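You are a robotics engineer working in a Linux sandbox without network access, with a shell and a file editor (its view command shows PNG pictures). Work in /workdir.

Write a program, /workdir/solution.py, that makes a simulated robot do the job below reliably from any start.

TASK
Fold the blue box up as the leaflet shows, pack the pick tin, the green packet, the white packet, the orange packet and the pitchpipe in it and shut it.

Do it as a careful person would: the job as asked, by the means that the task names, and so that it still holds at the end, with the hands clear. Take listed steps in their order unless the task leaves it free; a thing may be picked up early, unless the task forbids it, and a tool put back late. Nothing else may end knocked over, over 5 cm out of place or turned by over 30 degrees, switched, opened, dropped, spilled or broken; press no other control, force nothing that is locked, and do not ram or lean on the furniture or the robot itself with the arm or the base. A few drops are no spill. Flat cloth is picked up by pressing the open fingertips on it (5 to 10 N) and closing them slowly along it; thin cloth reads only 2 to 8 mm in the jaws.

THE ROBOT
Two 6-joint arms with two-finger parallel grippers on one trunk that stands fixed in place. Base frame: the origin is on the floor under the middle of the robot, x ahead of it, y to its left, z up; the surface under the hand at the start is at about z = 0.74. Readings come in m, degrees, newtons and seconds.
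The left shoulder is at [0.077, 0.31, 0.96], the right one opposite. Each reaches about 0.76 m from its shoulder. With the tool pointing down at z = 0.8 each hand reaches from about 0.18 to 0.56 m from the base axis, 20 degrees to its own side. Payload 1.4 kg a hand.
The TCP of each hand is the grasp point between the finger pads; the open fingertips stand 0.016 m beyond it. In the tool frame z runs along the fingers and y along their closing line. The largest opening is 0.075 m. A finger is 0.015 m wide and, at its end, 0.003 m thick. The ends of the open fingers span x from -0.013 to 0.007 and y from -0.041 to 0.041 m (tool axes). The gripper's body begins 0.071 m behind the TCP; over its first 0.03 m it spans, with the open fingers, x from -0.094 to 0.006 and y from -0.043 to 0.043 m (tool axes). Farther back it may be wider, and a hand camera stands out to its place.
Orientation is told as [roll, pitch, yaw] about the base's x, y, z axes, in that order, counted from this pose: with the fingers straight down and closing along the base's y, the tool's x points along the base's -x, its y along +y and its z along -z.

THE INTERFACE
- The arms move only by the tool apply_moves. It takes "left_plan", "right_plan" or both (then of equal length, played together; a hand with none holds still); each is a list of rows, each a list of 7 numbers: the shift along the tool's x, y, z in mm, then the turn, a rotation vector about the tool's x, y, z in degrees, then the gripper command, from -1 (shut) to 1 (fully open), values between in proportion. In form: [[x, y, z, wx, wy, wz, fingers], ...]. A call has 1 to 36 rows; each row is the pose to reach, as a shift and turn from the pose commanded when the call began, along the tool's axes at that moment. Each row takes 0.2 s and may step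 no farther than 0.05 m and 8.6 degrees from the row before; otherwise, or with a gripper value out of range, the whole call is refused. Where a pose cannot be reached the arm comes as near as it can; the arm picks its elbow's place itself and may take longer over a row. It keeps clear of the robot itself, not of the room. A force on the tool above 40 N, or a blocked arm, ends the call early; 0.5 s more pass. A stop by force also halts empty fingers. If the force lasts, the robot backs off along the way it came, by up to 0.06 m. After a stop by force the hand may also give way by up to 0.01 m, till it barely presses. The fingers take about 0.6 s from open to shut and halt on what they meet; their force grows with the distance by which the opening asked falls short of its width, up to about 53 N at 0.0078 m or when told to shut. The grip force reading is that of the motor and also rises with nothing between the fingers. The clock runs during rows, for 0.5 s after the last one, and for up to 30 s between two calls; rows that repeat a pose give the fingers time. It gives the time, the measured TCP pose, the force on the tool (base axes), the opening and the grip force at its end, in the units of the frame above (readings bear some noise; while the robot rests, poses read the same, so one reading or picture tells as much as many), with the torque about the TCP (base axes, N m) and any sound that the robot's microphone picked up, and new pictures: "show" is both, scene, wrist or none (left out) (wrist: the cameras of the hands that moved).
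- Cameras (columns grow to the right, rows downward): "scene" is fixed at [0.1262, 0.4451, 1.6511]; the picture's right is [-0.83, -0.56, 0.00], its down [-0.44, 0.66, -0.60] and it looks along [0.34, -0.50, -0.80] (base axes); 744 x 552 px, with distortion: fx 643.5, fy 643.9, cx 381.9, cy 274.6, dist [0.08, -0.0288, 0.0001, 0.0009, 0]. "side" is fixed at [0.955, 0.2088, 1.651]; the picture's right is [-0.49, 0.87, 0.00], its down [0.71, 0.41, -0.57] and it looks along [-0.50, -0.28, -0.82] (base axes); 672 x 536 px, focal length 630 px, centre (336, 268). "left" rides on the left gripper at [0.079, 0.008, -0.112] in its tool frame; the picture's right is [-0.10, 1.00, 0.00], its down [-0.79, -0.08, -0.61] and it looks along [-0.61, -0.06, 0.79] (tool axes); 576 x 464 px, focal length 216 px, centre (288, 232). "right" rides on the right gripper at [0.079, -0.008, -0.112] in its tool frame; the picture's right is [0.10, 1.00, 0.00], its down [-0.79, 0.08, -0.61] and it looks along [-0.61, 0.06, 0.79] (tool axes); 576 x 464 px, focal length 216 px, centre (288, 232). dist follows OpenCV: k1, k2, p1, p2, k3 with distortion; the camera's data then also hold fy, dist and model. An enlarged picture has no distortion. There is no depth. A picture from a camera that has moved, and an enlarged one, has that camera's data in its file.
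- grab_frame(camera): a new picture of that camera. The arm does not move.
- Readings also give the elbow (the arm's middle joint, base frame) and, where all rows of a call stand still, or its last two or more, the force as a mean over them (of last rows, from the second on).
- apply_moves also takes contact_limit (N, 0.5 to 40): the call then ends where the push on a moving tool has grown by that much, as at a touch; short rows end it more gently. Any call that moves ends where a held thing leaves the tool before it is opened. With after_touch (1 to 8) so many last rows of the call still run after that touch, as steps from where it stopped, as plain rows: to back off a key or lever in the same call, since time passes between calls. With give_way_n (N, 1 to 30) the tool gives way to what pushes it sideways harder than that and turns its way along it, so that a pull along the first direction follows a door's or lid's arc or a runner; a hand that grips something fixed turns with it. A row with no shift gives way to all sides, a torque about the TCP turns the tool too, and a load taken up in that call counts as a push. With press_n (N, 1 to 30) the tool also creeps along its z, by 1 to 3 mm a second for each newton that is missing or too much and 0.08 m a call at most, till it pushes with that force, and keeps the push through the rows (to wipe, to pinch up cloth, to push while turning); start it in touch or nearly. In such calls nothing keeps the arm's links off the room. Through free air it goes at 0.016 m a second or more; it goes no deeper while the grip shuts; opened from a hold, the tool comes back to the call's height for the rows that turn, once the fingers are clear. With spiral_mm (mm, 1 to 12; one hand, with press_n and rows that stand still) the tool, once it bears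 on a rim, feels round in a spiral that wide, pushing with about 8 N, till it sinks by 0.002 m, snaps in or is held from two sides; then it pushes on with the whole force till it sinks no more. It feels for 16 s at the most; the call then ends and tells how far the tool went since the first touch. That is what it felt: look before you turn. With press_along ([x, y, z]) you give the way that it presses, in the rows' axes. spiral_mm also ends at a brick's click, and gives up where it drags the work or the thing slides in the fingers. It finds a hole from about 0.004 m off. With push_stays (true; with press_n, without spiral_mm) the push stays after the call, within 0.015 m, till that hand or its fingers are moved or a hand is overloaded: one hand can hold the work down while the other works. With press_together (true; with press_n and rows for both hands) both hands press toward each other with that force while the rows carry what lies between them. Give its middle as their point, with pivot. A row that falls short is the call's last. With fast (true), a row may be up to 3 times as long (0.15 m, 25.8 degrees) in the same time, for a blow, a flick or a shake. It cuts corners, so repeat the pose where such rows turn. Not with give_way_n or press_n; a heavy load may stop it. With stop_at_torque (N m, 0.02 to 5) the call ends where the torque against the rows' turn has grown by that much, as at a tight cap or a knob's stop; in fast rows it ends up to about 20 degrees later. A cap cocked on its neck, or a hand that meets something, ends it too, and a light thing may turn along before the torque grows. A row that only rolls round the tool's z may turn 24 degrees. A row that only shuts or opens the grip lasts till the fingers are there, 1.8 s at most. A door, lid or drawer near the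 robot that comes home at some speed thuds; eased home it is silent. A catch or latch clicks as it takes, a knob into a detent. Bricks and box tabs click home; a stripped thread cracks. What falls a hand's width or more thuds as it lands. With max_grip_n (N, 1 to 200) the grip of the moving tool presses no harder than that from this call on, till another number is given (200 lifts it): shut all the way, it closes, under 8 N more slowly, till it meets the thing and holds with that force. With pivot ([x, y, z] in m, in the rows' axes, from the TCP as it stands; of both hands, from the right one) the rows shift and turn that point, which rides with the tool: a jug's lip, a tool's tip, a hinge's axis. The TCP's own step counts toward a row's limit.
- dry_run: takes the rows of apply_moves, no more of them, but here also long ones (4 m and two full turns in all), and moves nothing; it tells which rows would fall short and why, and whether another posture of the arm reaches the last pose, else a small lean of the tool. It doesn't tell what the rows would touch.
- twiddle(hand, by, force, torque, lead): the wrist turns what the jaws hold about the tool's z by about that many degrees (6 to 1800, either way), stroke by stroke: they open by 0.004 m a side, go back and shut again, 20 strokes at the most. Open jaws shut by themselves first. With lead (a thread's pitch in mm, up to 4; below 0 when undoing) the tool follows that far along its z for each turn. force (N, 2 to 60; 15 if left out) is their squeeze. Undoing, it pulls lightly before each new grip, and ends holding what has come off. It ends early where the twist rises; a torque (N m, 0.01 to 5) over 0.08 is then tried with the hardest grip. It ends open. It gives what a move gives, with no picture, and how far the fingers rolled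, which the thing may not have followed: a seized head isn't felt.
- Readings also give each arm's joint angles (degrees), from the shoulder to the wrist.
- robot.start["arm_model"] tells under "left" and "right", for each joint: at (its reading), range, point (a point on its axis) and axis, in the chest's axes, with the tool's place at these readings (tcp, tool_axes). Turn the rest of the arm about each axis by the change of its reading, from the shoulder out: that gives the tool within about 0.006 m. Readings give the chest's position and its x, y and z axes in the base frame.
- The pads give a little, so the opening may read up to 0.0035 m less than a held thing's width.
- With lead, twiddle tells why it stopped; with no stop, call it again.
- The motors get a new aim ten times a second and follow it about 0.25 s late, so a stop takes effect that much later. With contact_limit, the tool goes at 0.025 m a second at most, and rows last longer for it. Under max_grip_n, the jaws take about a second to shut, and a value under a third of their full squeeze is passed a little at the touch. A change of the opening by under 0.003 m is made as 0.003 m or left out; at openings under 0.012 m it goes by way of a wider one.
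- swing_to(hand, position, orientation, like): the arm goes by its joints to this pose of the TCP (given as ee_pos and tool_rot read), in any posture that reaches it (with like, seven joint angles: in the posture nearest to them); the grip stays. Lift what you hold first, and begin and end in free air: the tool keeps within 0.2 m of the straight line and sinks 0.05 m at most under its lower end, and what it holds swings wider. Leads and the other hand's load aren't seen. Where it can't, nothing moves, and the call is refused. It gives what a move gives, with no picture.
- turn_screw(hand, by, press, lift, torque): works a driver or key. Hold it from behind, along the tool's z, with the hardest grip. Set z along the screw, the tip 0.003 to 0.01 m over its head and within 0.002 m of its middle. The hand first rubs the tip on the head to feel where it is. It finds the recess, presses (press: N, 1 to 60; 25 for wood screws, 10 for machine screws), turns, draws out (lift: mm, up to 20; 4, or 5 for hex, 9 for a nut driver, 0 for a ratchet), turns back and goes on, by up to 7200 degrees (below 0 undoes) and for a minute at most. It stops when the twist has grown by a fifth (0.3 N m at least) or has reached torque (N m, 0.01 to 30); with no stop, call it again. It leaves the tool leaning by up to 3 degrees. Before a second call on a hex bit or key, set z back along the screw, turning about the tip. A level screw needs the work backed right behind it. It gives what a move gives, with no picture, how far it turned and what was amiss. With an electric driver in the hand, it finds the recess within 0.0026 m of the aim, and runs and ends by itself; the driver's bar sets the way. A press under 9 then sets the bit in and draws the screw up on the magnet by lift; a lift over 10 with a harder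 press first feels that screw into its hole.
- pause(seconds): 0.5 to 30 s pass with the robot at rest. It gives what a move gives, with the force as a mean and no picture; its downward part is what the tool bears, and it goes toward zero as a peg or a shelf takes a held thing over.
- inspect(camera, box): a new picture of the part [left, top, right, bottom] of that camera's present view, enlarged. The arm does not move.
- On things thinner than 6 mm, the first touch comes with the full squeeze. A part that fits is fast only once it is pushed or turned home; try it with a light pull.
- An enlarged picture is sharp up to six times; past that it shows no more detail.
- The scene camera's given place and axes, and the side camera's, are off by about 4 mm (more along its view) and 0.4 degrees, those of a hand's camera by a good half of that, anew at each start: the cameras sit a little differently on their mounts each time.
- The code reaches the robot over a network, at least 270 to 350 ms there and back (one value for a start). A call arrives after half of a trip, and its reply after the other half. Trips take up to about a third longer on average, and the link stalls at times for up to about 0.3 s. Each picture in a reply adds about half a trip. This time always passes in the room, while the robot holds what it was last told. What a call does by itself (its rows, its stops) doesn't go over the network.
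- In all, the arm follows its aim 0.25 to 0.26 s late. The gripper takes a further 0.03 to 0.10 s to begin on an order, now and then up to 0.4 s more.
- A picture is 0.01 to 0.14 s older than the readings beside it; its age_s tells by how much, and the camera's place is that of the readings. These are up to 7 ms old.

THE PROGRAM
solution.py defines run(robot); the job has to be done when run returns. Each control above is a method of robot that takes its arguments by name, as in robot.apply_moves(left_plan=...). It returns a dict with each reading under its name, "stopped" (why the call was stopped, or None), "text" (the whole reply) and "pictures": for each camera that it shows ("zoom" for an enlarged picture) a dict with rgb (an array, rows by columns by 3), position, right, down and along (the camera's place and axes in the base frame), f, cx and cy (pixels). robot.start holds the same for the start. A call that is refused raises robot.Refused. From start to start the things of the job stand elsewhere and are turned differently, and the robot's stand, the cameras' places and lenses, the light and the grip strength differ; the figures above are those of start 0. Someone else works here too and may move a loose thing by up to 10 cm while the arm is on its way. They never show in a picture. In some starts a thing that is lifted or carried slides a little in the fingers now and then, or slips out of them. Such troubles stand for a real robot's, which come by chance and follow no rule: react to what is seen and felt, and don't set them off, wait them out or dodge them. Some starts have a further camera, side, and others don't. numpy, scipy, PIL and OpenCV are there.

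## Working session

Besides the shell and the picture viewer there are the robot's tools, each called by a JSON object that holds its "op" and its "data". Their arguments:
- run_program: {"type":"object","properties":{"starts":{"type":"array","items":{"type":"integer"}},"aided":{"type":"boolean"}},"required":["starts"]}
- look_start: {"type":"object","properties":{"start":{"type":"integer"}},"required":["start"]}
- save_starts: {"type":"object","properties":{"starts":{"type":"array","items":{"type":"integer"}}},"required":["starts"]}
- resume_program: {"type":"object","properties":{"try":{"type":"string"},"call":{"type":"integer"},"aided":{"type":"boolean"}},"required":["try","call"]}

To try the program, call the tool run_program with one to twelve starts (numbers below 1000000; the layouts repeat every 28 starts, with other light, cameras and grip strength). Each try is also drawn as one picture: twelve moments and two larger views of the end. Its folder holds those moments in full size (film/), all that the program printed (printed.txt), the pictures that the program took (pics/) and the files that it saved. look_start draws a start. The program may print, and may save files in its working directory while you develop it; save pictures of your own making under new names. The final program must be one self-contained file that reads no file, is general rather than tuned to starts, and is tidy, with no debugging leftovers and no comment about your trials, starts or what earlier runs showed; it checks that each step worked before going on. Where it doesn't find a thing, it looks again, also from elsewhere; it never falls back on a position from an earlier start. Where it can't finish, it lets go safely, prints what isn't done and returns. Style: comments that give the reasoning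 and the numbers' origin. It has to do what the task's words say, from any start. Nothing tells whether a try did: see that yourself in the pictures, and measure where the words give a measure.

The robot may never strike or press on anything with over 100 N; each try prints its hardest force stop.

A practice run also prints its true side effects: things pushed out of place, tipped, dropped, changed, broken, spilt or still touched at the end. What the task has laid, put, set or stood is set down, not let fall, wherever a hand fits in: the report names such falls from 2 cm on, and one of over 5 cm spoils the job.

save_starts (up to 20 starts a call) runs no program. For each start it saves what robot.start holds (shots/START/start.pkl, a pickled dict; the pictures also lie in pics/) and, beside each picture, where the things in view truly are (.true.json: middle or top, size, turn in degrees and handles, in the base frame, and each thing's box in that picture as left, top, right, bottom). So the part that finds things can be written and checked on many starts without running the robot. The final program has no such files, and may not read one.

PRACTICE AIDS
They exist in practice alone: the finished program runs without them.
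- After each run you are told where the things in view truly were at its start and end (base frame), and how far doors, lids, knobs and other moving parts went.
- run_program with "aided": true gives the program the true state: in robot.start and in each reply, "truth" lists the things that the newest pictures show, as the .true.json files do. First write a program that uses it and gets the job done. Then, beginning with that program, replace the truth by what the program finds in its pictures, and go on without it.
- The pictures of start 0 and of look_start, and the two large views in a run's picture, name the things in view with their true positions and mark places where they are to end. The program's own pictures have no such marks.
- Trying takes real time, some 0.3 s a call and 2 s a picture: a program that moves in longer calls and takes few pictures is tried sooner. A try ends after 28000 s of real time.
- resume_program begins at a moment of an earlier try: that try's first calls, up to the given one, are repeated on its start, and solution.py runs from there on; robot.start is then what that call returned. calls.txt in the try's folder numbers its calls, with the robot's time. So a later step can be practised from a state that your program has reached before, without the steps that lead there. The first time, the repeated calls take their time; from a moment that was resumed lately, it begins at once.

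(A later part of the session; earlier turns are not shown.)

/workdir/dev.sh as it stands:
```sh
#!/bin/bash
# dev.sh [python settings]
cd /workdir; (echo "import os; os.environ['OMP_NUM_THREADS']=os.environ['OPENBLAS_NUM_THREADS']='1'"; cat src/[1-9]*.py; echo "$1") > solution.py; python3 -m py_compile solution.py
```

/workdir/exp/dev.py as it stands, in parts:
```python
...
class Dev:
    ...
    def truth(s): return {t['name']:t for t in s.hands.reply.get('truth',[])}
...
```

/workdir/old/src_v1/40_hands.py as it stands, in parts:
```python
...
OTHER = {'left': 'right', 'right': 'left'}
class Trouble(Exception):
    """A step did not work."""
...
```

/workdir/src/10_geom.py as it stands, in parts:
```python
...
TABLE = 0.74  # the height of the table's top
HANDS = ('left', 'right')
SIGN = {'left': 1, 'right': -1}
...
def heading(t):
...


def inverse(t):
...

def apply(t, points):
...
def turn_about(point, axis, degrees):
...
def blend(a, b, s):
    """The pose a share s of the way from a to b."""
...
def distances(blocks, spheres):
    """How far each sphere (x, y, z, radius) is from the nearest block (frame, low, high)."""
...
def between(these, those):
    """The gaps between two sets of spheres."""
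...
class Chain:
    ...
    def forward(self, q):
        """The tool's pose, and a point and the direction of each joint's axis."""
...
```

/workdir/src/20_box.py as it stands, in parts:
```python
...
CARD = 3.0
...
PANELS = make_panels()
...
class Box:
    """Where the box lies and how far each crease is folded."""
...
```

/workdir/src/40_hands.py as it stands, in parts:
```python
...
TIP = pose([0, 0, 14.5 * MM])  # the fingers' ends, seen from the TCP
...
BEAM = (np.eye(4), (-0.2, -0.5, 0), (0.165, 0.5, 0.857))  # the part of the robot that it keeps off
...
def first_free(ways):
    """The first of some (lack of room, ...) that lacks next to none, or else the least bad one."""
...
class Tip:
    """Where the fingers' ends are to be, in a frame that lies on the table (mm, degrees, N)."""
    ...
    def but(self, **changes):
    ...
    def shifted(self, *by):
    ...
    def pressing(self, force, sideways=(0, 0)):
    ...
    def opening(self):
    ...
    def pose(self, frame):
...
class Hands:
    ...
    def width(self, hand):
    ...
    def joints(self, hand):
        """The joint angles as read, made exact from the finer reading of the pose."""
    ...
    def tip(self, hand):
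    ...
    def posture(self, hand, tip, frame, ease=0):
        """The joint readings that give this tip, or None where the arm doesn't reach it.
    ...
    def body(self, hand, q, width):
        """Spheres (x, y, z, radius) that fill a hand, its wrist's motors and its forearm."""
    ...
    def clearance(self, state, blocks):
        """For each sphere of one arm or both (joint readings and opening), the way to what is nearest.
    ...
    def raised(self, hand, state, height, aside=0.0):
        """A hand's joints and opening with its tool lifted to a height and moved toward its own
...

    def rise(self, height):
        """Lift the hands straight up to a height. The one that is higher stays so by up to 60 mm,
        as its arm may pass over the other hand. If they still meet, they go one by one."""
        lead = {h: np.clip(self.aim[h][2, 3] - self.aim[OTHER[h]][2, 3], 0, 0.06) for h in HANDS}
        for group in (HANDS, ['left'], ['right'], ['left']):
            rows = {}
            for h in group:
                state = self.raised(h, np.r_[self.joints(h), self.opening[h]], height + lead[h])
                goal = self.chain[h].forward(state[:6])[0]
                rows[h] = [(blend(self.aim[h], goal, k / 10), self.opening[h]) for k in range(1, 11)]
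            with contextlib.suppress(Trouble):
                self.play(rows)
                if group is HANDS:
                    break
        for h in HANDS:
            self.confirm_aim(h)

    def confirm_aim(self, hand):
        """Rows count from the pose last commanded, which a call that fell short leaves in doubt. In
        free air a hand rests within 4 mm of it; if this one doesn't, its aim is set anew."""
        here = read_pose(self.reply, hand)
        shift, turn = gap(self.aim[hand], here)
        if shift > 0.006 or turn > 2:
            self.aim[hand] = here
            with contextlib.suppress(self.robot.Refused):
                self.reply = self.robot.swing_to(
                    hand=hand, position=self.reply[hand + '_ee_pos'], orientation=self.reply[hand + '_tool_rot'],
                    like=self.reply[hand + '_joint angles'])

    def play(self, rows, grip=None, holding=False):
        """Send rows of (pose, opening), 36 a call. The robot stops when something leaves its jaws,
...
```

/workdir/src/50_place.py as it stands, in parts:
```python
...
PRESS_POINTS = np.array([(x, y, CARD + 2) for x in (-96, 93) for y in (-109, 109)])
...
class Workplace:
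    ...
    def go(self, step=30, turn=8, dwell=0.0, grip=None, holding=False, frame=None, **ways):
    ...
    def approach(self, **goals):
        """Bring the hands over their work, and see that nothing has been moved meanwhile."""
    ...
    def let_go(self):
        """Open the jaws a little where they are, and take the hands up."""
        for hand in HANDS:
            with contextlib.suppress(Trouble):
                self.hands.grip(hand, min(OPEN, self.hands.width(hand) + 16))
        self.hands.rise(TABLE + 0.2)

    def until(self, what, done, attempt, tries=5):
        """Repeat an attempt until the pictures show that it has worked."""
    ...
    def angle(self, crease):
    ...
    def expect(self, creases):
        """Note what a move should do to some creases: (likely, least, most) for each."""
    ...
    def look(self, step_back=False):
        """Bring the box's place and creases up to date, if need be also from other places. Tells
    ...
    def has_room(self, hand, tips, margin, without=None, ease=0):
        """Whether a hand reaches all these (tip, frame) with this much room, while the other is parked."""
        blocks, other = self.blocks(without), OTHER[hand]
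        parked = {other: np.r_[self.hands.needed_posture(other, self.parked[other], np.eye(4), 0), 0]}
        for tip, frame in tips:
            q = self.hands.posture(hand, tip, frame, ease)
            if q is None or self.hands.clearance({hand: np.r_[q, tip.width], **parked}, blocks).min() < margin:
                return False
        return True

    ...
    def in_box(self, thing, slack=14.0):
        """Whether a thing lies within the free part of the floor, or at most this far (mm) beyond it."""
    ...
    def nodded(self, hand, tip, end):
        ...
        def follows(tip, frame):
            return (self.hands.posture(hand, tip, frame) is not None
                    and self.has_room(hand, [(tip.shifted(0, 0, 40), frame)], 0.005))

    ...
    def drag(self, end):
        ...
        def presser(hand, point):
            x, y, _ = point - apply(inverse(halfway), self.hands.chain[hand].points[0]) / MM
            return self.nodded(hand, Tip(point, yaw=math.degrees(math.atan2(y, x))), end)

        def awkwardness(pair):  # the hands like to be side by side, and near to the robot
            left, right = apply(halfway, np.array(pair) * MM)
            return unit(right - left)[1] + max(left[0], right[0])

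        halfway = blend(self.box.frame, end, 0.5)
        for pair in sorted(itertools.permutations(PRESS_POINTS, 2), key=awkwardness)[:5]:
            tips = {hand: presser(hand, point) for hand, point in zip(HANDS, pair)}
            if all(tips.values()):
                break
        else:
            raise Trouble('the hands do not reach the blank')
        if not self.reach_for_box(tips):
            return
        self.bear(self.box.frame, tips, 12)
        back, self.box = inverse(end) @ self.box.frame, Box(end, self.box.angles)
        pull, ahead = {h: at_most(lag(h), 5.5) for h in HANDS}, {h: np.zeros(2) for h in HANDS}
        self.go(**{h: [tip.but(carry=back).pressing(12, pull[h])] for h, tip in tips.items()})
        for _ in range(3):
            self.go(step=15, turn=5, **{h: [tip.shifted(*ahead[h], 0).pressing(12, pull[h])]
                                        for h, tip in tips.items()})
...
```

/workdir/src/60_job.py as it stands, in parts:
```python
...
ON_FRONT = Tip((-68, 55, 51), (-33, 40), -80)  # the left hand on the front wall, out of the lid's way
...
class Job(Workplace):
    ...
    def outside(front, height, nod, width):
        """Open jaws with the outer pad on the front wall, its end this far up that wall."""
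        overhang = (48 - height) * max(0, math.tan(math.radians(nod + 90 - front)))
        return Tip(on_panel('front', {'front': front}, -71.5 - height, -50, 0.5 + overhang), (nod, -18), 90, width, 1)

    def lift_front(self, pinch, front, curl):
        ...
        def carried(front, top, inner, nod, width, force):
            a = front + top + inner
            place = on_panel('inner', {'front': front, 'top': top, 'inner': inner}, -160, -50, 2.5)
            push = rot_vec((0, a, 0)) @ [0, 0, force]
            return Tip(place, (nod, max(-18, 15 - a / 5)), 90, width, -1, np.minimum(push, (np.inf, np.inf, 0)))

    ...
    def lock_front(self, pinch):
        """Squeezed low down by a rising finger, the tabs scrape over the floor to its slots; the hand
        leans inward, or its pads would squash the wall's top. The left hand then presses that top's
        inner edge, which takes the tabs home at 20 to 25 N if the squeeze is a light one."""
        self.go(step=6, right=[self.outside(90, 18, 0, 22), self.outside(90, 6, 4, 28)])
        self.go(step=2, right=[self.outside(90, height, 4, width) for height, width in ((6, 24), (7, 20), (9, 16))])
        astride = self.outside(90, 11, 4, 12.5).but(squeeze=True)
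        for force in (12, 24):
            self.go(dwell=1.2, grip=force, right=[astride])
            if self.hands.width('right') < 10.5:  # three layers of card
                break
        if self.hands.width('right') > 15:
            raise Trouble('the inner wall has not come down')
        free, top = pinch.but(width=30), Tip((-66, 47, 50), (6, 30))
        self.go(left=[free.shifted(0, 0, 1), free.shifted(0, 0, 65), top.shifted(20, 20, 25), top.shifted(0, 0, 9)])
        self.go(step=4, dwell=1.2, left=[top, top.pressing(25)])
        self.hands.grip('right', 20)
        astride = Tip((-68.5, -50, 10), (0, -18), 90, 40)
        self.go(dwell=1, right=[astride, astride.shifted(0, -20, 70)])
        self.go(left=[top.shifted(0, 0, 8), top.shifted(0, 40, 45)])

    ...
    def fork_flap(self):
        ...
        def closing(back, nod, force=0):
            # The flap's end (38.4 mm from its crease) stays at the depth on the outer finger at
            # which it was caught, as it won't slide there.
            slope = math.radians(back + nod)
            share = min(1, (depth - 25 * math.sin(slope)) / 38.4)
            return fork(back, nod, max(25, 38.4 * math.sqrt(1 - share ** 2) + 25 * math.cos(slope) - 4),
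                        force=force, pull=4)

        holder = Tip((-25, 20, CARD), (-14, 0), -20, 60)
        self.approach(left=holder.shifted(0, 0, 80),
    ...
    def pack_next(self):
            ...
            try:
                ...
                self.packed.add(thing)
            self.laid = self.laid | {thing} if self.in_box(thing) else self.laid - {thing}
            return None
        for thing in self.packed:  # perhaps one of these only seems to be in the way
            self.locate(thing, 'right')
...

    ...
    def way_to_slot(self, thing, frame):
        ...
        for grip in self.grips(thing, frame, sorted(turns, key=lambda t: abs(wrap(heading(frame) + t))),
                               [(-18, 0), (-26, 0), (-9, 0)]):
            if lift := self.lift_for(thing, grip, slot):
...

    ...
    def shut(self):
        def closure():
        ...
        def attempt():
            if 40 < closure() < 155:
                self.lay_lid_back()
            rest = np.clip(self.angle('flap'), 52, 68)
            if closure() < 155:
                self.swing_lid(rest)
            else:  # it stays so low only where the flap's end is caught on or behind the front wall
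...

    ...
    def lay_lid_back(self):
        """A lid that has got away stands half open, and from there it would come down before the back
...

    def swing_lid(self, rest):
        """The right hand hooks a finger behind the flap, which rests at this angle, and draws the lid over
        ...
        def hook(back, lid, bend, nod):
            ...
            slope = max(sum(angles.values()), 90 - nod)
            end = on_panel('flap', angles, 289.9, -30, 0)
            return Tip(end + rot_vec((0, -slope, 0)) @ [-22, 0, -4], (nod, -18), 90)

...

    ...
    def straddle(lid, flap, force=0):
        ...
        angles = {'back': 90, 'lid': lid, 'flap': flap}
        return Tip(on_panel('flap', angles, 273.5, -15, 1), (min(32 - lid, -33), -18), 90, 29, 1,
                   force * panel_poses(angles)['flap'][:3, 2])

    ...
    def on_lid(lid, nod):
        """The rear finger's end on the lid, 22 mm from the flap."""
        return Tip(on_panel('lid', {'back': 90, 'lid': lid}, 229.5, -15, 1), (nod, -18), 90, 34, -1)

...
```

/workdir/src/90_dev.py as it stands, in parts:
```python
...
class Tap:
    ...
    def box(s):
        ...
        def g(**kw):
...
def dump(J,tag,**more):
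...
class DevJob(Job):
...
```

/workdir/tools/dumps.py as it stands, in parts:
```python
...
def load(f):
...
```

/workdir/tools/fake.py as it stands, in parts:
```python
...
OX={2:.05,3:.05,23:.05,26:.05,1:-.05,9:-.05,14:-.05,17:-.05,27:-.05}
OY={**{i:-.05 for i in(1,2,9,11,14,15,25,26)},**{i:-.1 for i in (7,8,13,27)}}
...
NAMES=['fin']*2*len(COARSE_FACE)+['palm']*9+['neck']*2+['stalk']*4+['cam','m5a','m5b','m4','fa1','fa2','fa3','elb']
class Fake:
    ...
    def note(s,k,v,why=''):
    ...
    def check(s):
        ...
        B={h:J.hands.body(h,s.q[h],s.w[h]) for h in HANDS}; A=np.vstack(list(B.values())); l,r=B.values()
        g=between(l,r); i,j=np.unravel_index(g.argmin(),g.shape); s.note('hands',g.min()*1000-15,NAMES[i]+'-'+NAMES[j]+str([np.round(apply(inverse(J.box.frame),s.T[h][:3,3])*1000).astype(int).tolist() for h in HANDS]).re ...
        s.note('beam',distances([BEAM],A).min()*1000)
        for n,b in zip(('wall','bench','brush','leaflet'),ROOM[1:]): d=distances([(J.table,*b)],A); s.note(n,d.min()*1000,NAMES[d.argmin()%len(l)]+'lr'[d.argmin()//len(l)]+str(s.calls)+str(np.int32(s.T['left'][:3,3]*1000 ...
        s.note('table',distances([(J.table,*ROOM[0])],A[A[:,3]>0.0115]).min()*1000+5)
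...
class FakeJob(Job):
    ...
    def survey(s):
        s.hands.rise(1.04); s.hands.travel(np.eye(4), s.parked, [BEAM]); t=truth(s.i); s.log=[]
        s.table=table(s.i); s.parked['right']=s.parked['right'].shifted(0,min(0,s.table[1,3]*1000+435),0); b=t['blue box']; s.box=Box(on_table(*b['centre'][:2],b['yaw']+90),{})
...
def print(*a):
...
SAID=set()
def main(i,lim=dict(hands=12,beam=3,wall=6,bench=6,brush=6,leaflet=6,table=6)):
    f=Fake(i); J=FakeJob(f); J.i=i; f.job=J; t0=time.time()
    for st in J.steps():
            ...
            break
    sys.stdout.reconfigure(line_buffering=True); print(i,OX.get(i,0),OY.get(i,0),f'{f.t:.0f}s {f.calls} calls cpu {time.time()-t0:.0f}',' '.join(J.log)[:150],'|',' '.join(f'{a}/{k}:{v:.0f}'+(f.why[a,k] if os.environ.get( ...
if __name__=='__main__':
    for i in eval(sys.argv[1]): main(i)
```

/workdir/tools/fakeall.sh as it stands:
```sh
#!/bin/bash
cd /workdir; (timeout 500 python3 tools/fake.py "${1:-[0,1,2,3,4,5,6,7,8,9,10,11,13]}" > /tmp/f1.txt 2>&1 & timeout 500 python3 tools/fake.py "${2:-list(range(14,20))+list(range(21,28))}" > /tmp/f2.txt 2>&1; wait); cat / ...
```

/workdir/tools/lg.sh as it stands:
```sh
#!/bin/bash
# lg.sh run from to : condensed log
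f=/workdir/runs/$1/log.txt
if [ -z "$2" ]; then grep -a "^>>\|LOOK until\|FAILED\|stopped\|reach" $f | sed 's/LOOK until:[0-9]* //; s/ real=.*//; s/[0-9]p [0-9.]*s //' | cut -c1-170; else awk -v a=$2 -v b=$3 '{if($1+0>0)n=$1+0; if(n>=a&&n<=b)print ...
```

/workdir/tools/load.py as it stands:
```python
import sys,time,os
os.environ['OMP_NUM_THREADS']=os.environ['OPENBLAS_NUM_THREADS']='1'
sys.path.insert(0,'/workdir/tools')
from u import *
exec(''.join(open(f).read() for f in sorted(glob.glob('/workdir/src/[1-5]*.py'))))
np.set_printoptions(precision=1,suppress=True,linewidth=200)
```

```bash
cd /workdir && python3 - <<'EOF'
import sys; sys.path.insert(0,'tools'); from sub import sub
sub('50_place.py',[("self.parked[other], np.eye(4), 0), 0]}","self.parked[other], np.eye(4), 45), 0]}")])
sub('60_job.py',[("[(-18, 0), (-26, 0), (-9, 0)]","[(-26, 0), (-18, 0), (-34, 0), (-9, 0)]")])
s=open('tools/fake.py').read()
s=s.replace("        s.note('beam',distances([BEAM],A).min()*1000)\n","        s.note('beam',distances([BEAM],A).min()*1000); A=np.vstack([J.hands.body(h,s.q[h]+J.hands.offset[h],s.w[h]) for h in HANDS])\n")
s=s.replace("f=Fake(i); J=FakeJob(f);","f=Fake(i%28); J=FakeJob(f); rng=np.random.default_rng(i); J.hands.offset={h:(i>27)*rng.normal([0,0,.5,1.1,.6,0],np.array([1.2,.5,.7,2.5,1.7,1.6])*1.3) for h in HANDS};")
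s=s.replace("t=truth(s.i)","t=truth(s.i%28)").replace("print(i,OX.get(i,0),OY.get(i,0),","print(i,OX.get(i%28,0),OY.get(i%28,0),")
s=s.replace("if v<lim.get(k,-3)))","if v<lim.get(k,-3) and not(a in('swing_lid','tuck_flap') and k=='hands' and v>3)))")
s=s.replace("' '.join(J.log)[:150]","' '.join(x for x in J.log if x[0]!='^')[:150]")
open('tools/fake.py','w').write(s)
EOF
WHY=1 tools/fakeall.sh '[27,55,83,111,139,35,63,41,69,36,64,30,58]' '[29,31,37,39,42,43,53,54,82,40,45,51,57]' | cut -c1-330
```

```text
27 -0.05 -0.1 612s 207 9 T12 gr:144 wh:80 | drag/ease right:-4 turn_ear/ease left:-6
55 -0.05 -0.1 610s 205 8 T12 wh:80 | turn_ear/ease left:-6 tuck_flap/hands:-5cam-fin[[112,-13,18],[-33,-1,86]]
83 -0.05 -0.1 626s 217 12 T10 gr:144 wh:80 or:102 | turn_ear/hands:9m5b-m4[[-61,32,28],[-57,-55,-5]] turn_ear/ease left:-6 lift_front/hands:3m5b-m5a[[-8,77,3],[-82,-54,26]] lock_front/hands:-4m5b-m5a[[-8,77,3],[-74,-54,17]] swing_lid/hands:-4palm-fin[[-78,49,69],[-66,-38,129]]
111 -0.05 -0.1 621s 215 12 T10 gr:144 wh:80 or:102 | turn_ear/ease left:-6
139 -0.05 -0.1 623s 215 12 T10 gr:144 wh:80 or:102 | bear/ease right:-4 drag/ease right:-10 turn_ear/ease left:-6 lift_front/hands:11m5b-m5a[[-26,91,-4],[-81,-45,21]] lock_front/hands:3m5b-m5a[[-26,91,-4],[-72,-45,10]] swing_lid/hands:2palm-fin[[-88,62,49],[-67,-28,126]]
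35 0 -0.1 707s 248 17 T12 pi:80 gr:200 wh:72 wh:89 or:161 | carry/brush:5finl42[473  63 804] sweep/hands:3palm-palm[[-7,13,-1],[6,-25,33]] sweep/brush:-0m4l149[543 -45 780] turn_ear/hands:-8m5b-m4[[-62,12,39],[-32,-39,0]] turn_ear/ease left:-6 lift_front/hands:-13palm-fin[[-7,57,16],[-61,-39,34]] lock_front/hands:-22m5b-m5a[[-7,
63 0 -0.1 718s 251 16 T12 pi:80 gr:200 wh:72 wh:100 or:161 | carry/brush:3finr185[ 103  538 1010] sweep/brush:-0m4l149[544 -11 768] turn_ear/ease left:-6 lift_front/hands:3cam-palm[[4,86,26],[-133,-12,31]] tuck_flap/hands:-15cam-fin[[89,-15,44],[-29,10,95]]
41 0 -0.1 642s 219 12 T10 gr:20 gr:57 | survey/ease left:-4 carry/brush:2finr154[ 103  554 1011] sweep/brush:-0m4l128[547 -30 761] turn_ear/hands:8m5b-m4[[-55,32,32],[-64,-65,-9]] turn_ear/ease left:-6 lift_front/hands:7m5b-m5a[[-2,78,7],[-87,-65,24]] lock_front/hands:1m5b-m5a[[-2,78,7],[-79,-65,15]] swing_lid/hands:1fin-fin[[-7
69 0 -0.1 640s 219 11 T10 gr:20 gr:57 | bear/ease left:-4 survey/ease left:-4 carry/brush:2finr154[  86  545 1023] sweep/brush:-0m4l128[564  -2 764] turn_ear/ease left:-8 fork_flap/hands:5m5b-m4[[-19,35,13],[225,-44,31]]
36 0 -0.1 687s 244 14 T12 pi:126 gr:72 pi:100 gr:209 wh:85 | survey/ease left:-4 sweep/brush:-0m4l138[528 -35 758] turn_ear/ease left:-6 lift_front/hands:6cam-palm[[-22,75,3],[-162,-39,33]] lock_front/hands:1m5b-m5a[[-22,75,3],[-58,-50,20]] swing_lid/hands:-2palm-fin[[-90,50,60],[-56,-28,138]] tuck_flap/hands:-9cam-fin[[64,-29,2
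64 0 -0.1 706s 246 14 T12 pi:126 gr:72 pi:100 gr:209 wh:72 | survey/ease left:-4 sweep/brush:-0m4l137[535 -28 758] turn_ear/hands:6m5b-m4[[-53,41,34],[-47,-42,-1]] turn_ear/ease left:-6 lift_front/hands:9m5b-m5a[[-13,77,-1],[-75,-43,32]] lock_front/hands:-3m5b-m5a[[-13,77,-1],[-66,-42,21]] swing_lid/hands:-3palm-fin[[-84,51,64],
30 0.05 -0.05 699s 242 11 T8 pi:134 gr:45 wh:40 wh:261 | survey/ease left:-4 carry/brush:-3m5ar20[  86  543 1009] sweep/brush:3m4l148[575  35 760] fork_flap/hands:5m5b-m4[[-23,45,2],[237,-11,55]]
58 0.05 -0.05 700s 247 13 T8 pi:134 gr:45 wh:40 pi:85 wh:261 | survey/ease left:-4 carry/brush:-3m5ar18[  95  520 1007] sweep/brush:3m4l145[542  12 745] tuck_flap/hands:-5cam-fin[[65,-10,19],[-58,-24,70]]
29 -0.05 -0.05 606s 207 7 T6 wh:85 pi:141 | bear/hands:10m5b-neck[[-100,103,11],[-92,-109,19]] bear/ease left:-4 tuck_flap/hands:-1cam-fin[[79,-20,25],[-59,-20,71]]
31 0.05 0 628s 222 11 T12 wh:60 pi:122 pi:301 | tuck_flap/hands:-2cam-fin[[69,-14,19],[-62,-13,71]]
37 -0.05 -0.05 585s 200 5 T12 wh:45 | tour*/hands:12m5b-m5a[[-150,49,84],[-69,-139,93]] reach_for_box*/hands:9m5b-m5a[[-89,109,70],[-79,-83,68]] bear/hands:10m5b-m5a[[-89,109,62],[-79,-83,60]] drag/hands:8m5b-m5a[[-95,112,12],[-122,-76,11]] turn_ear/hands:1m5b-m4[[-48,46,21],[-24,-34,-9]] lock_front/hands:2fin-palm[[13,85,77],[-
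39 0 -0.05 627s 221 10 T12 pi:45 pi:152 or:146 | turn_ear/ease left:-4 tuck_flap/hands:3cam-fin[[84,-6,22],[-54,-11,78]]
42 -0.05 -0.05 606s 208 7 T12 wh:100 gr:82 | carry/brush:5caml165[536 109 822] turn_ear/ease left:-4 fork_flap/hands:11m5b-m4[[-14,19,0],[218,-32,30]] swing_lid/hands:1palm-fin[[-54,58,74],[-62,-33,136]]
43 0 -0.05 624s 220 10 T12 wh:60 gr:310 or:301 | 
53 0 -0.05 614s 212 7 T12 gr:28 gr:190 | carry*/wall:5finr185[  92  539 1014] carry/wall:5finr187[  92  539 1014] turn_ear/ease left:-4 tuck_flap/hands:-6cam-fin[[88,-10,28],[-39,-10,86]]
54 0.05 -0.05 629s 216 10 T12 gr:57 wh:267 | tour*/hands:1palm-palm[[-122,32,105],[-95,-140,105]] sweep/hands:5palm-palm[[13,21,34],[-6,-15,7]] sweep/brush:2m4l126[583 -10 780] turn_ear/hands:-1m5b-m4[[-41,14,39],[-40,-30,9]] turn_ear/ease left:-4 lift_front/hands:5m5b-m5a[[17,62,11],[-73,-30,38]] lock_front/hands:-7m5b-m5a[[17,
82 0.05 -0.05 622s 215 10 T12 gr:57 wh:267 | sweep/brush:2m4l125[581  34 770] turn_ear/ease left:-4 fork_flap*/hands:11m4-fa2[[-11,36,109],[207,-8,171]] fork_flap/hands:-8m5b-m4[[-20,42,11],[222,-6,40]]
40 0 0 757s 274 15 T12 pi:NO wh:40 or:100 pi:63 pi:303 pi:253 gr:100 | tour*/hands:6m5b-m5a[[221,-140,85],[276,65,91]] drag/hands:-4m5b-m5a[[-83,-112,6],[92,-117,18]] turn_ear/hands:11m5b-m4[[-44,40,36],[-50,-53,1]] lock_front/hands:10m5b-m5a[[0,77,-2],[-68,-50,25]] tuck_flap/hands:2cam-fin[[75,-17,-2],[-68,-20,69]]
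45 -0.05 0 576s 194 6 T12 pi:113 | swing_lid/hands:-3palm-fin[[-69,49,72],[-52,-30,143]] tuck_flap/hands:2cam-fin[[90,-26,26],[-56,-15,73]]
51 0.05 0 630s 221 12 T12 pi:310 gr:172 or:251 | tour*/hands:6m5b-m5a[[-143,26,90],[-93,-172,95]] drag/hands:6m5b-m5a[[-83,107,15],[-126,-83,24]] turn_ear/hands:6m5b-m4[[-45,24,30],[-52,-53,3]] swing_lid/hands:-2palm-fin[[-68,46,75],[-65,-36,141]]
57 -0.05 -0.05 597s 202 5 T8 wh:85 | reach_for_box*/hands:9m5b-neck[[-86,77,80],[-74,-108,73]] bear/hands:6m5b-neck[[-85,78,15],[-73,-107,14]] drag/hands:6m5b-neck[[-166,-1,14],[-136,-181,14]] turn_ear/hands:2m5b-m4[[-32,23,42],[-28,-43,-4]] turn_ear/ease left:-4 lock_front/hands:1fin-fin[[-38,38,86],[-55,-40,27]] fork_flap/hand
```

```bash
cd /workdir && cat > /tmp/t.py <<'EOF'
import glob,pickle,numpy as np,sys
exec(open('/workdir/tools/fake.py').read().replace("if __name__=='__main__':","if 0:"))
O={}
for fn in sorted(glob.glob('/workdir/runs/0[89]*/state_*.pkl')):
    try: S=pickle.load(open(fn,'rb')); o={h:S['errors'][h,'joints'] for h in HANDS}
    except Exception as e: continue
    if S['next']==4: O[fn.split('/')[3].split('_')[1]]=o
pickle.dump(list(O.values()),open('/workdir/tools/offsets.pkl','wb'))
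f=Fake(0); J=FakeJob(f); H=J.hands; D=[]
for k,o in O.items():
    d={}
    for h in HANDS:
        q=H.posture(h,Tip((420,-100+SIGN[h]*60,750),(-12,SIGN[h]*15)),np.eye(4)); d[h]=((H.chain[h].forward(q+o[h])[0]@TIP)[:3,3]-(H.chain[h].forward(q)[0]@TIP)[:3,3])*1000
    D.append(d['left']-d['right'])
builtins.print(len(O),np.round(np.array(D)).astype(int).tolist())
EOF
python3 /tmp/t.py
python3 - <<'EOF'
s=open('/workdir/tools/fake.py').read()
import re
a=s.index("rng=np.random.default_rng(i);"); b=s.index(" J.i=i;")
s=s[:a]+"O=pickle.load(open('/workdir/tools/offsets.pkl','rb')); J.hands.offset=O[i%len(O)] if i>27 else J.hands.offset;"+s[b:]
s=s.replace("+str([np.round(apply(inverse(J.box.frame),s.T[h][:3,3])*1000).astype(int).tolist() for h in HANDS]).replace(' ','')","")
s=s.replace("+str(s.calls)+str(np.int32(s.T['left'][:3,3]*1000))","").replace("dict(hands=12,beam=3,wall=6,bench=6,brush=6,leaflet=6,table=6)","dict(hands=7,beam=3,wall=3,bench=3,brush=2,leaflet=6,table=6)").replace("lim.get(k,-3)","lim.get(k,-7)")
s=s.replace("f'{f.t:.0f}s {f.calls} calls cpu {time.time()-t0:.0f}',' '.join(x for x in J.log if x[0]!='^')[:150],","'NO'*any('NO' in x for x in J.log),")
open('/workdir/tools/fake.py','w').write(s)
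EOF
WHY=1 tools/fakeall.sh '[55,83,111,139,167,35,63,91,119,41,69,97,36,64,92,30,58,86]' '[29,31,37,39,42,43,53,54,82,110,40,45,51,57,67,70,71,81]' | cut -c1-330
```

```text
33 [[-1, 7, -2], [5, 14, -1], [-2, -6, -5], [-2, 5, -8], [2, 0, -2], [2, 10, -7], [5, 4, -4], [-2, -3, -1], [-2, 3, -9], [4, -6, 3], [2, 3, 2], [1, -2, -1], [-1, 8, -4], [0, 8, -2], [7, -1, 4], [-4, -4, -6], [10, 10, 3], [9, 18, 1], [2, -1, -3], [7, 17, 0], [-2, 8, -7], [1, 17, -1], [0, 2, 0], [-4, 10, -11], [-1, 8, -2], [1, 6, -7], [-2, 10, -4], [6, 11, -1], [7, 7, 3], [7, 22, 0], [5, 14, 0], [2, 6, 0], [-1, 13, -10]]
55 -0.05 -0.1  | drag/ease right:-8
83 -0.05 -0.1  | swing_lid/hands:2palm-fin tuck_flap/hands:0cam-fin
111 -0.05 -0.1  | tuck_flap/hands:1cam-fin
139 -0.05 -0.1  | 
167 -0.05 -0.1  | 
35 0 -0.1  | sweep/brush:-0m4l
63 0 -0.1  | sweep/brush:-0m4l swing_lid/hands:2palm-fin
91 0 -0.1  | sweep/brush:-0m4l tuck_flap/hands:0cam-fin
119 0 -0.1  | sweep/brush:-0m4l lock_front/hands:5m5b-m5a tuck_flap/hands:-3cam-fin
41 0 -0.1  | sweep/brush:-0m4l
69 0 -0.1  | sweep/brush:-0m4l
97 0 -0.1  | sweep/brush:-0m4l
36 0 -0.1  | sweep/brush:-0m4l
64 0 -0.1  | sweep/brush:-0m4l
92 0 -0.1  | sweep/brush:-0m4l tuck_flap/hands:2cam-fin
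30 0.05 -0.05  | carry/brush:-3m5ar swing_lid/hands:3palm-fin
58 0.05 -0.05  | carry/brush:-3m5ar tuck_flap/hands:0cam-fin
86 0.05 -0.05  | carry/brush:-3m5ar tuck_flap/hands:-2cam-fin
29 -0.05 -0.05  | swing_lid/hands:-3palm-fin tuck_flap/hands:-1cam-fin
31 0.05 0  | 
37 -0.05 -0.05  | 
39 0 -0.05  | 
42 -0.05 -0.05  | 
43 0 -0.05  | 
53 0 -0.05  | tuck_flap/hands:-2cam-fin
54 0.05 -0.05  | swing_lid/hands:-1palm-fin
82 0.05 -0.05  | fork_flap/hands:1m4-fa1
110 0.05 -0.05  | 
40 0 0 NO | 
45 -0.05 0  | tuck_flap/hands:1cam-fin
51 0.05 0  | 
Could not lay the blank out (the left hand does not reach [ 0.2 -0.1  0.7]); looking again.
  FAIL lay_out could not lay the blank out
57 -0.05 -0.05  | reach_for_box*/hands:6m5b-palm bear/ease left:-99 rise/hands:1m5b-palm
67 0 -0.05  | swing_lid/hands:3palm-fin tuck_flap/hands:1cam-fin
70 -0.05 -0.05  | 
71 0 -0.05  | tuck_flap/hands:-2cam-fin
81 0 -0.05  | 
```

```bash
cd /workdir && cat > /tmp/t.py <<'EOF'
import glob,pickle,numpy as np,sys
exec(open('/workdir/tools/fake.py').read().replace("if __name__=='__main__':","if 0:"))
S=pickle.load(open(glob.glob('/workdir/runs/093_start83/state_203*')[0],'rb'))
f=Fake(27); J=FakeJob(f); H=J.hands; H.offset={h:S['errors'][h,'joints'] for h in HANDS}; J.box=Box(*S['box']); J.table=S['table']
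builtins.print(J.box.frame[:2,3],heading(J.box.frame),H.offset)
tipped=turn_about(PANELS['floor'].point, (0, 1, 0), 7)
for nod in range(-5,-24,-3):
    pinch=Tip((5,86.5,3),(nod,0)); ok=[H.posture('left',p,J.box.frame) is not None for p in (pinch,pinch.but(carry=tipped))]
    ql=H.posture('left',pinch.pressing(14),J.box.frame,12); o=[]
    for a in ((18,0,22),(6,4,28),(11,4,12)):
        t=J.outside(90,*a); qr=H.posture('right',t,J.box.frame,12); g=between(H.body('left',ql,2),H.body('right',qr,t.width)); i,j=np.unravel_index(g.argmin(),g.shape); o.append(f'{g.min()*1000:.0f} {NAMES[i]}-{NAMES[j]}')
    builtins.print(nod,ok,o,np.round(ql))
EOF
python3 /tmp/t.py
```

```text
[ 0.4 -0.1] -0.6172596370172749 {'left': array([-1.7,  0.4,  0.5,  3. , -0.8, -0.8]), 'right': array([-0.5, -0.7,  1.4, -1.1, -3.4,  1.6])}
-5 [False, False] ['34 m5b-m5a', '21 m5b-m5a', '27 m5b-m5a'] [42. 75. 37. 62. 95. 41.]
-8 [True, False] ['25 m5b-m5a', '14 m5b-m5a', '19 m5b-m5a'] [43. 70. 47. 55. 97. 41.]
-11 [True, False] ['18 m5b-m5a', '8 m5b-m5a', '12 m5b-m5a'] [44. 66. 54. 50. 98. 42.]
-14 [True, True] ['11 m5b-m5a', '4 m5b-m5a', '7 m5b-m5a'] [ 45.  63.  60.  45. 100.  42.]
-17 [True, True] ['6 m5b-m5a', '1 m5b-m5a', '3 m5b-m5a'] [ 45.  61.  65.  40. 102.  43.]
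-20 [True, True] ['3 m5b-m5a', '0 m5b-m5a', '0 m5b-m5a'] [ 46.  58.  70.  35. 104.  43.]
-23 [True, True] ['1 m5b-m5a', '1 m5b-m5a', '0 m5b-m5a'] [ 47.  56.  75.  31. 106.  43.]
```

```bash
cd /workdir && cat > exp/x42.py <<'EOF'
def exp(s):
    s.expect({h+' back ear':(90,55,100) for h in HANDS}); s.look()
    s.expect({h+' back ear':(90,55,100) for h in HANDS}); s.lay_lid_back()
    s.expect({h+' back ear':(90,55,100) for h in HANDS}); s.look()
    s.shut()
DevJob.exp=exp; DevJob.steps=lambda s:[s.exp]*20; STOP='exp'
EOF
python3 - <<'EOF'
import sys; sys.path.insert(0,'tools'); from sub import sub
sub('60_job.py',[
("(0, 1, 0), 7)\n","(0, 1, 0), 5)\n"),
("0.5 + overhang), (nod, -18), 90, width, 1)","0.5 + overhang), (nod, -25), 90, width, 1)"),
("(nod, max(-18, 15 - a / 5))","(nod, max(-25, 15 - a / 5))"),
("Tip((-68.5, -50, 10), (0, -18), 90, 40)","Tip((-68.5, -50, 10), (0, -25), 90, 40)"),
("holder = Tip((-25, 20, CARD), (-14, 0), -20, 60)","holder = Tip((-25, 32, CARD), (-14, 0), -20, 60)"),
("289.9, -30, 0)","289.9, -34, 0)"),
("@ [-22, 0, -4], (nod, -18), 90)","@ [-22, 0, -4], (nod, -24), 90)"),
("273.5, -15, 1), (min(32 - lid, -33), -18)","273.5, -19, 1), (min(32 - lid, -33), -24)"),
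("229.5, -15, 1), (nod, -18)","229.5, -19, 1), (nod, -24)"),
])
sub('40_hands.py',[
(("    def rise(self, height):","    def confirm_aim"),'''    def rise(self, height):
        """Draw the fingers out of the work along their length, and lift the hands to a height. The
        one that is higher stays so by up to 60 mm, as its arm may pass over the other hand. If
        they still meet, they go one by one."""
        lead = {h: np.clip(self.aim[h][2, 3] - self.aim[OTHER[h]][2, 3], 0, 0.06) for h in HANDS}
        for group in (HANDS, ['left'], ['right'], ['left']):
            rows = {}
            for h in group:
                state = self.raised(h, np.r_[self.joints(h), self.opening[h]], height + lead[h])
                goal, aim = self.chain[h].forward(state[:6])[0], self.aim[h]
                out = aim @ pose([0, 0, -np.clip(TABLE + 0.08 - aim[2, 3], 0, 0.055)])
                rows[h] = [(blend(a, b, k / n), self.opening[h])
                           for a, b, n in ((aim, out, 4), (out, goal, 9)) for k in range(1, n + 1)]
            with contextlib.suppress(Trouble):
                self.play(rows)
                if group is HANDS:
                    break
        for h in HANDS:
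            self.confirm_aim(h)

''')])
sub('50_place.py',[
("self.hands.width(hand) + 16))","self.hands.width(hand) + 30))"),
("""            return (self.hands.posture(hand, tip, frame) is not None
""","""            return (all(self.hands.posture(hand, tip.pressing(force), frame) is not None for force in (0, 14))
"""),
("""        halfway = blend(self.box.frame, end, 0.5)
        for pair in sorted(itertools.permutations(PRESS_POINTS, 2), key=awkwardness)[:5]:
            tips = {hand: presser(hand, point) for hand, point in zip(HANDS, pair)}
            if all(tips.values()):
                break
        else:
            raise Trouble('the hands do not reach the blank')
""","""        def crowding(tips):
            states = [{h: np.r_[self.hands.posture(h, tip, frame), 0] for h, tip in tips.items()}
                      for frame in (self.box.frame, halfway, end)]
            return -min(self.hands.clearance(state, []).min() for state in states)

        halfway = blend(self.box.frame, end, 0.5)
        choices = ({hand: presser(hand, point) for hand, point in zip(HANDS, pair)}
                   for pair in sorted(itertools.permutations(PRESS_POINTS, 2), key=awkwardness)[:6])
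        _, tips = first_free((crowding(tips) if all(tips.values()) else 1, tips) for tips in choices)
        if not all(tips.values()):
            raise Trouble('the hands do not reach the blank')
"""),
])
EOF
./dev.sh "$(cat exp/x42.py)"; WHY=1 tools/fakeall.sh '[55,83,111,63,91,119,92,30,58,86]' '[29,53,54,82,110,40,45,57,67,71]' | cut -c1-330
```

```text
55 -0.05 -0.1  | 
83 -0.05 -0.1  | 
111 -0.05 -0.1  | 
63 0 -0.1  | sweep/brush:-0m4l
91 0 -0.1  | sweep/brush:-0m4l
119 0 -0.1  | sweep/brush:-0m4l
92 0 -0.1  | sweep/brush:-0m4l
30 0.05 -0.05  | carry/brush:-3m5ar
58 0.05 -0.05  | carry/brush:-3m5ar
86 0.05 -0.05  | carry/brush:-3m5ar
29 -0.05 -0.05  | fork_flap/hands:7m5b-m4
53 0 -0.05  | 
54 0.05 -0.05  | 
82 0.05 -0.05  | fork_flap/hands:-1m5b-m4
110 0.05 -0.05  | 
40 0 0 NO | 
45 -0.05 0  | 
57 -0.05 -0.05  | tuck_flap/hands:2cam-fin
67 0 -0.05  | 
71 0 -0.05  | 
```

{"op": "resume_program", "data": {"try": "093_start68", "call": 449, "aided": true}}

```text
start 68: the program ran to its end; ended at 1086 s after 105 calls; force stops 0; side effects: none; picture: runs/095_start68/film.png
truly, at the start (base frame, m): blue box middle [0.497, -0.065, 0.741], turned 103.0 degrees; pick tin middle [0.325, 0.131, 0.748], turned -163.0 degrees; blue box inside top [0.495, -0.065, 0.743], turned 103.0 degrees; green packet middle [0.389, 0.194, 0.749], turned 178.0 degrees; white packet middle [0.561, 0.166, 0.748], turned 45.0 degrees; orange packet middle [0.541, -0.273, 0.75], turned 169.0 degrees; pitchpipe middle [0.301, -0.283, 0.748], turned -106.0 degrees; hand brush middle [0.405, 0.385, 0.889], turned -88.0 degrees; blue box left lid wing middle [0.336, -0.204, 0.741], turned to 0.0 degrees (shut 90.0, open 0.0); blue box left back ear middle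 [0.429, -0.193, 0.741], turned to 0.0 degrees (shut 90.0, open 0.0); blue box lid middle [0.316, -0.106, 0.741], turned to 0.0 degrees (shut 90.0, open 0.0); blue box lid flap middle [0.233, -0.125, 0.741], turned to -0.0 degrees (shut 90.0, open 0.0); blue box back wall middle [0.404, -0.086, 0.741], turned to -0.0 degrees (shut 90.0, open 0.0); blue box left side middle [0.522, -0.172, 0.741], turned to 0.0 degrees (shut 90.0, open 0.0); blue box right lid wing middle [0.291, -0.009, 0.741], turned to 0.0 degrees (shut 90.0, open 0.0); sponge middle [0.402, 0.675, 0.866]
truly, at the end (base frame, m): blue box middle [0.352, -0.08, 0.741], turned -95.0 degrees; pick tin middle [0.397, -0.048, 0.751], turned -96.0 degrees; blue box inside top [0.354, -0.08, 0.743], turned -95.0 degrees; green packet middle [0.335, -0.027, 0.752], turned 173.0 degrees; white packet middle [0.329, -0.075, 0.751], turned -6.0 degrees; orange packet middle [0.326, -0.126, 0.753], turned 175.0 degrees; pitchpipe middle [0.383, -0.123, 0.751], turned -112.0 degrees; blue box left front ear middle [0.289, -0.016, 0.765], turned to 89.6 degrees (shut 90.0, open 0.0); blue box wall top middle [0.284, -0.074, 0.789], turned to 90.2 degrees (shut 90.0, open 0.0); blue box left side middle [0.36, 0.007, 0.765], turned to 89.2 degrees (shut 90.0, open 0.0); blue box right front ear middle [0.279, -0.131, 0.765], turned to 89.6 degrees (shut 90.0, open 0.0); blue box inner wall middle [0.288, -0.074, 0.765], turned to 89.0 degrees (shut 90.0, open 0.0); blue box front wall middle [0.28, -0.073, 0.765], turned to 89.4 degrees (shut 90.0, open 0.0); blue box right side middle [0.344, -0.166, 0.765], turned to 89.2 degrees (shut 90.0, open 0.0); blue box left back ear middle [0.433, -0.025, 0.765],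 turned to 72.7 degrees (shut 90.0, open 0.0); blue box right back ear middle [0.414, -0.146, 0.765], turned to 90.5 degrees (shut 90.0, open 0.0)
truly, parts that move: blue box left lid wing turns from 90 (shut) to 0 (open) degrees: 0 at the start, 0 to 97.4 on the way, 97.4 at the end; blue box left back ear turns from 90 (shut) to 0 (open) degrees: 0 at the start, 0 to 72.7 on the way, 72.7 at the end; blue box lid turns from 90 (shut) to 0 (open) degrees: 0 at the start, -1.9 to 0 on the way, -0.7 at the end; blue box lid flap turns from 90 (shut) to 0 (open) degrees: -0 at the start, -0 to 56.6 on the way, 56.6 at the end; blue box back wall turns from 90 (shut) to 0 (open) degrees: -0 at the start, -0 to 10.8 on the way, 10.5 at the end; blue box left side turns from 90 (shut) to 0 (open) degrees: 0 at the start, 0 to 89.2 on the way, 89.2 at the end; blue box right lid wing turns from 90 (shut) to 0 (open) degrees: 0 at the start, 0 to 90.4 on the way, 90.3 at the end; blue box right back ear turns from 90 (shut) to 0 (open) degrees: 90.5 at the start, 90.5 to 90.5 on the way, 90.5 at the end
NOT DONE exp: could not shut the lid
```

```bash
cd /workdir && tools/lg.sh 095_start68 450 475 170
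```

```text
451 LOOK exp:2214 2p 0.3s 330/309 e(25,8)1.0 s(-3,-1)-1 lbe:74(71) rbe:92(92)
452 lay_lid_back:2005 box(25,8,1)1/0 
453 lay_lid_back:2005 l(-69,56,81)w0F(-2,1,3) r(153,-20,54)w0F(-1,0,2) box(25,8,1)1/0 
456 LOOK lay_lid_back:2005 3p 0.4s 625/557 e(26,7)1.1 s(-4,-1)-1 inner:96(89) lbe:72(71) rbe:90(92)
457 lay_lid_back:2006 l(-68,55,52)w0F(1,0,7) box(25,7,1)1/0 
458 lay_lid_back:2008 l(-68,55,52)w0F(1,-1,6) r(202,-18,5)w0F(-3,-2,3) box(25,7,1)1/0 lid:-2 
459 lay_lid_back:2009 l(-68,55,52)w0F(0,-1,6) r(170,-18,101)w0F(2,0,-3) box(25,7,1)1/0 back:5 
460 lay_lid_back:2010 l(-67,55,81)w0F(0,0,-3) box(25,7,1)1/0 
463 LOOK lay_lid_back:2011 3p 1.0s 712/637 e(25,7)0.9 s(-4,-0)-1 inner:96(89) back:4(5) lid:-1(-2)
466 LOOK exp:2216 3p 0.4s 726/652 e(24,7)0.9 s(-4,-0)-1 lbe:77(71) rbe:91(92)
467 swing_lid:2029 l(-67,55,81)w0F(1,-1,-2) r(292,-32,82)w0F(-5,-2,0) box(24,7,1)1/0 
470 LOOK swing_lid:2029 3p 0.2s 683/627 e(24,7)0.8 s(-3,-0)-1
471 swing_lid:2030 l(-67,56,52)w0F(2,-2,6) r(293,-34,31)w0F(-2,-1,1) box(24,7,1)1/0 
472 swing_lid:2033 l(-67,55,52)w0F(1,-1,5) box(24,7,1)1/0 back:10 
473 swing_lid:2034 l(-77,124,76)w0F(2,-2,-2) box(24,7,1)1/0 
474 swing_lid:2035 r(-58,-33,115)w0F(0,-1,1) box(24,7,1)1/0 
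```

```bash
cd /workdir && python3 - <<'EOF'
import sys; sys.path.insert(0,'tools'); from sub import sub
sub('60_job.py',[
("""            if 40 < closure() < 155:
                self.lay_lid_back()
""","""            if 40 < closure() < 155:
                self.lay_lid_back()
            if closure() < 155:
                self.clear_back_wall()
"""),
("""    def swing_lid(self, rest):""",'''    def clear_back_wall(self):
        """An ear that the packing has pushed out stays over the back wall and holds it down."""
        for side, s in SIGN.items():
            def push():
                start, end = (Tip((x, s * 58, z), (-4, -20), 90) for x, z in ((108, 16), (74, 10)))
                self.approach(left=ON_FRONT.shifted(0, 0, 30), right=start.shifted(0, 0, 50))
                self.go(step=10, left=[ON_FRONT, ON_FRONT.pressing(12)], right=[start.shifted(0, 0, 25), start])
                self.go(step=6, dwell=2, right=[end.but(push=(-2, 0, 0))])
                self.go(step=15, left=[ON_FRONT.pressing(12), ON_FRONT, ON_FRONT.shifted(0, 0, 30)],
                        right=[start, start.shifted(0, 0, 25), start.shifted(0, 0, 60)])
                self.expect({ear: (90, 55, 105)})

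            ear = side + ' back ear'
            self.until(f'push the {ear} in', lambda: self.angle(ear) > 83, push, tries=2)

    def swing_lid(self, rest):'''),
("""            self.laid = self.laid | {thing} if self.in_box(thing) else self.laid - {thing}
""","""            self.laid = self.laid | {thing} if self.in_box(thing) else self.laid - {thing}
            self.doubts.update({side + ' back ear': (55, 105) for side in HANDS})
"""),
])
EOF
cat > exp/x42.py <<'EOF'
def exp(s):
    s.expect({h+' back ear':(90,55,100) for h in HANDS}); s.look()
    s.shut()
DevJob.exp=exp; DevJob.steps=lambda s:[s.exp]*20; STOP='exp'
EOF
./dev.sh "$(cat exp/x42.py)"
```

```text
(no output)
```

{"op": "resume_program", "data": {"try": "093_start68", "call": 449, "aided": true}}

```text
start 68: the program ran to its end; ended at 962 s after 41 calls; force stops 0; side effects: none; picture: runs/096_start68/film.png
truly, at the start (base frame, m): blue box middle [0.497, -0.065, 0.741], turned 103.0 degrees; pick tin middle [0.325, 0.131, 0.748], turned -163.0 degrees; blue box inside top [0.495, -0.065, 0.743], turned 103.0 degrees; green packet middle [0.389, 0.194, 0.749], turned 178.0 degrees; white packet middle [0.561, 0.166, 0.748], turned 45.0 degrees; orange packet middle [0.541, -0.273, 0.75], turned 169.0 degrees; pitchpipe middle [0.301, -0.283, 0.748], turned -106.0 degrees; hand brush middle [0.405, 0.385, 0.889], turned -88.0 degrees; blue box left lid wing middle [0.336, -0.204, 0.741], turned to 0.0 degrees (shut 90.0, open 0.0); blue box left back ear middle [0.429, -0.193, 0.741], turned to 0.0 degrees (shut 90.0, open 0.0); blue box lid middle [0.316, -0.106, 0.741], turned to 0.0 degrees (shut 90.0, open 0.0); blue box lid flap middle [0.233, -0.125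, 0.741], turned to -0.0 degrees (shut 90.0, open 0.0); blue box back wall middle [0.404, -0.086, 0.741], turned to -0.0 degrees (shut 90.0, open 0.0); blue box left side middle [0.522, -0.172, 0.741], turned to 0.0 degrees (shut 90.0, open 0.0); blue box right lid wing middle [0.291, -0.009, 0.741], turned to 0.0 degrees (shut 90.0, open 0.0); sponge middle [0.402, 0.675, 0.866]
truly, at the end (base frame, m): blue box middle [0.356, -0.082, 0.741], turned -94.0 degrees; pick tin middle [0.386, -0.045, 0.751], turned -94.0 degrees; blue box inside top [0.358, -0.082, 0.743], turned -94.0 degrees; pitchpipe middle [0.388, -0.124, 0.751], turned -110.0 degrees; blue box left back ear middle [0.429, -0.026, 0.765], turned to 89.4 degrees (shut 90.0, open 0.0); blue box left lid wing middle [0.365, -0.002, 0.775], turned to 97.3 degrees (shut 90.0, open 0.0); blue box left side middle [0.362, 0.005, 0.765], turned to 89.2 degrees (shut 90.0, open 0.0); blue box back wall middle [0.429, -0.087, 0.765], turned to 87.1 degrees (shut 90.0, open 0.0); blue box lid middle [0.364, -0.082, 0.792], turned to 89.9 degrees (shut 90.0, open 0.0); blue box wall top middle [0.288, -0.077, 0.789], turned to 90.2 degrees (shut 90.0, open 0.0); blue box right back ear middle [0.421, -0.146, 0.765], turned to 89.7 degrees (shut 90.0, open 0.0); blue box lid flap middle [0.296, -0.078, 0.776], turned to 89.1 degrees (shut 90.0, open 0.0); blue box right lid wing middle [0.355, -0.164, 0.774], turned to 90.3 degrees (shut 90.0, open 0.0); blue box front wall middle [0.285, -0.077, 0.765], turned to 89.4 degrees (shut 90.0, open 0.0); blue box inner wall middle [0.292, -0.078, 0.765], turned to 88.9 degrees (shut 90.0, open 0.0); blue box right side middle [0.351, -0.169, 0.765], turned to 89.2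 degrees (shut 90.0, open 0.0)
truly, parts that move: blue box left lid wing turns from 90 (shut) to 0 (open) degrees: 0 at the start, 0 to 97.4 on the way, 97.3 at the end; blue box left back ear turns from 90 (shut) to 0 (open) degrees: 0 at the start, 0 to 110.6 on the way, 89.4 at the end; blue box lid turns from 90 (shut) to 0 (open) degrees: 0 at the start, -0.9 to 90 on the way, 89.9 at the end; blue box lid flap turns from 90 (shut) to 0 (open) degrees: -0 at the start, -0 to 129.1 on the way, 89.1 at the end; blue box back wall turns from 90 (shut) to 0 (open) degrees: -0 at the start, -0 to 90.5 on the way, 87.1 at the end; blue box left side turns from 90 (shut) to 0 (open) degrees: 0 at the start, 0 to 89.2 on the way, 89.2 at the end; blue box right lid wing turns from 90 (shut) to 0 (open) degrees: 0 at the start, 0 to 90.4 on the way, 90.3 at the end; blue box right back ear turns from 90 (shut) to 0 (open) degrees: 90.5 at the start, 89.7 to 90.5 on the way, 89.7 at the end
done
```

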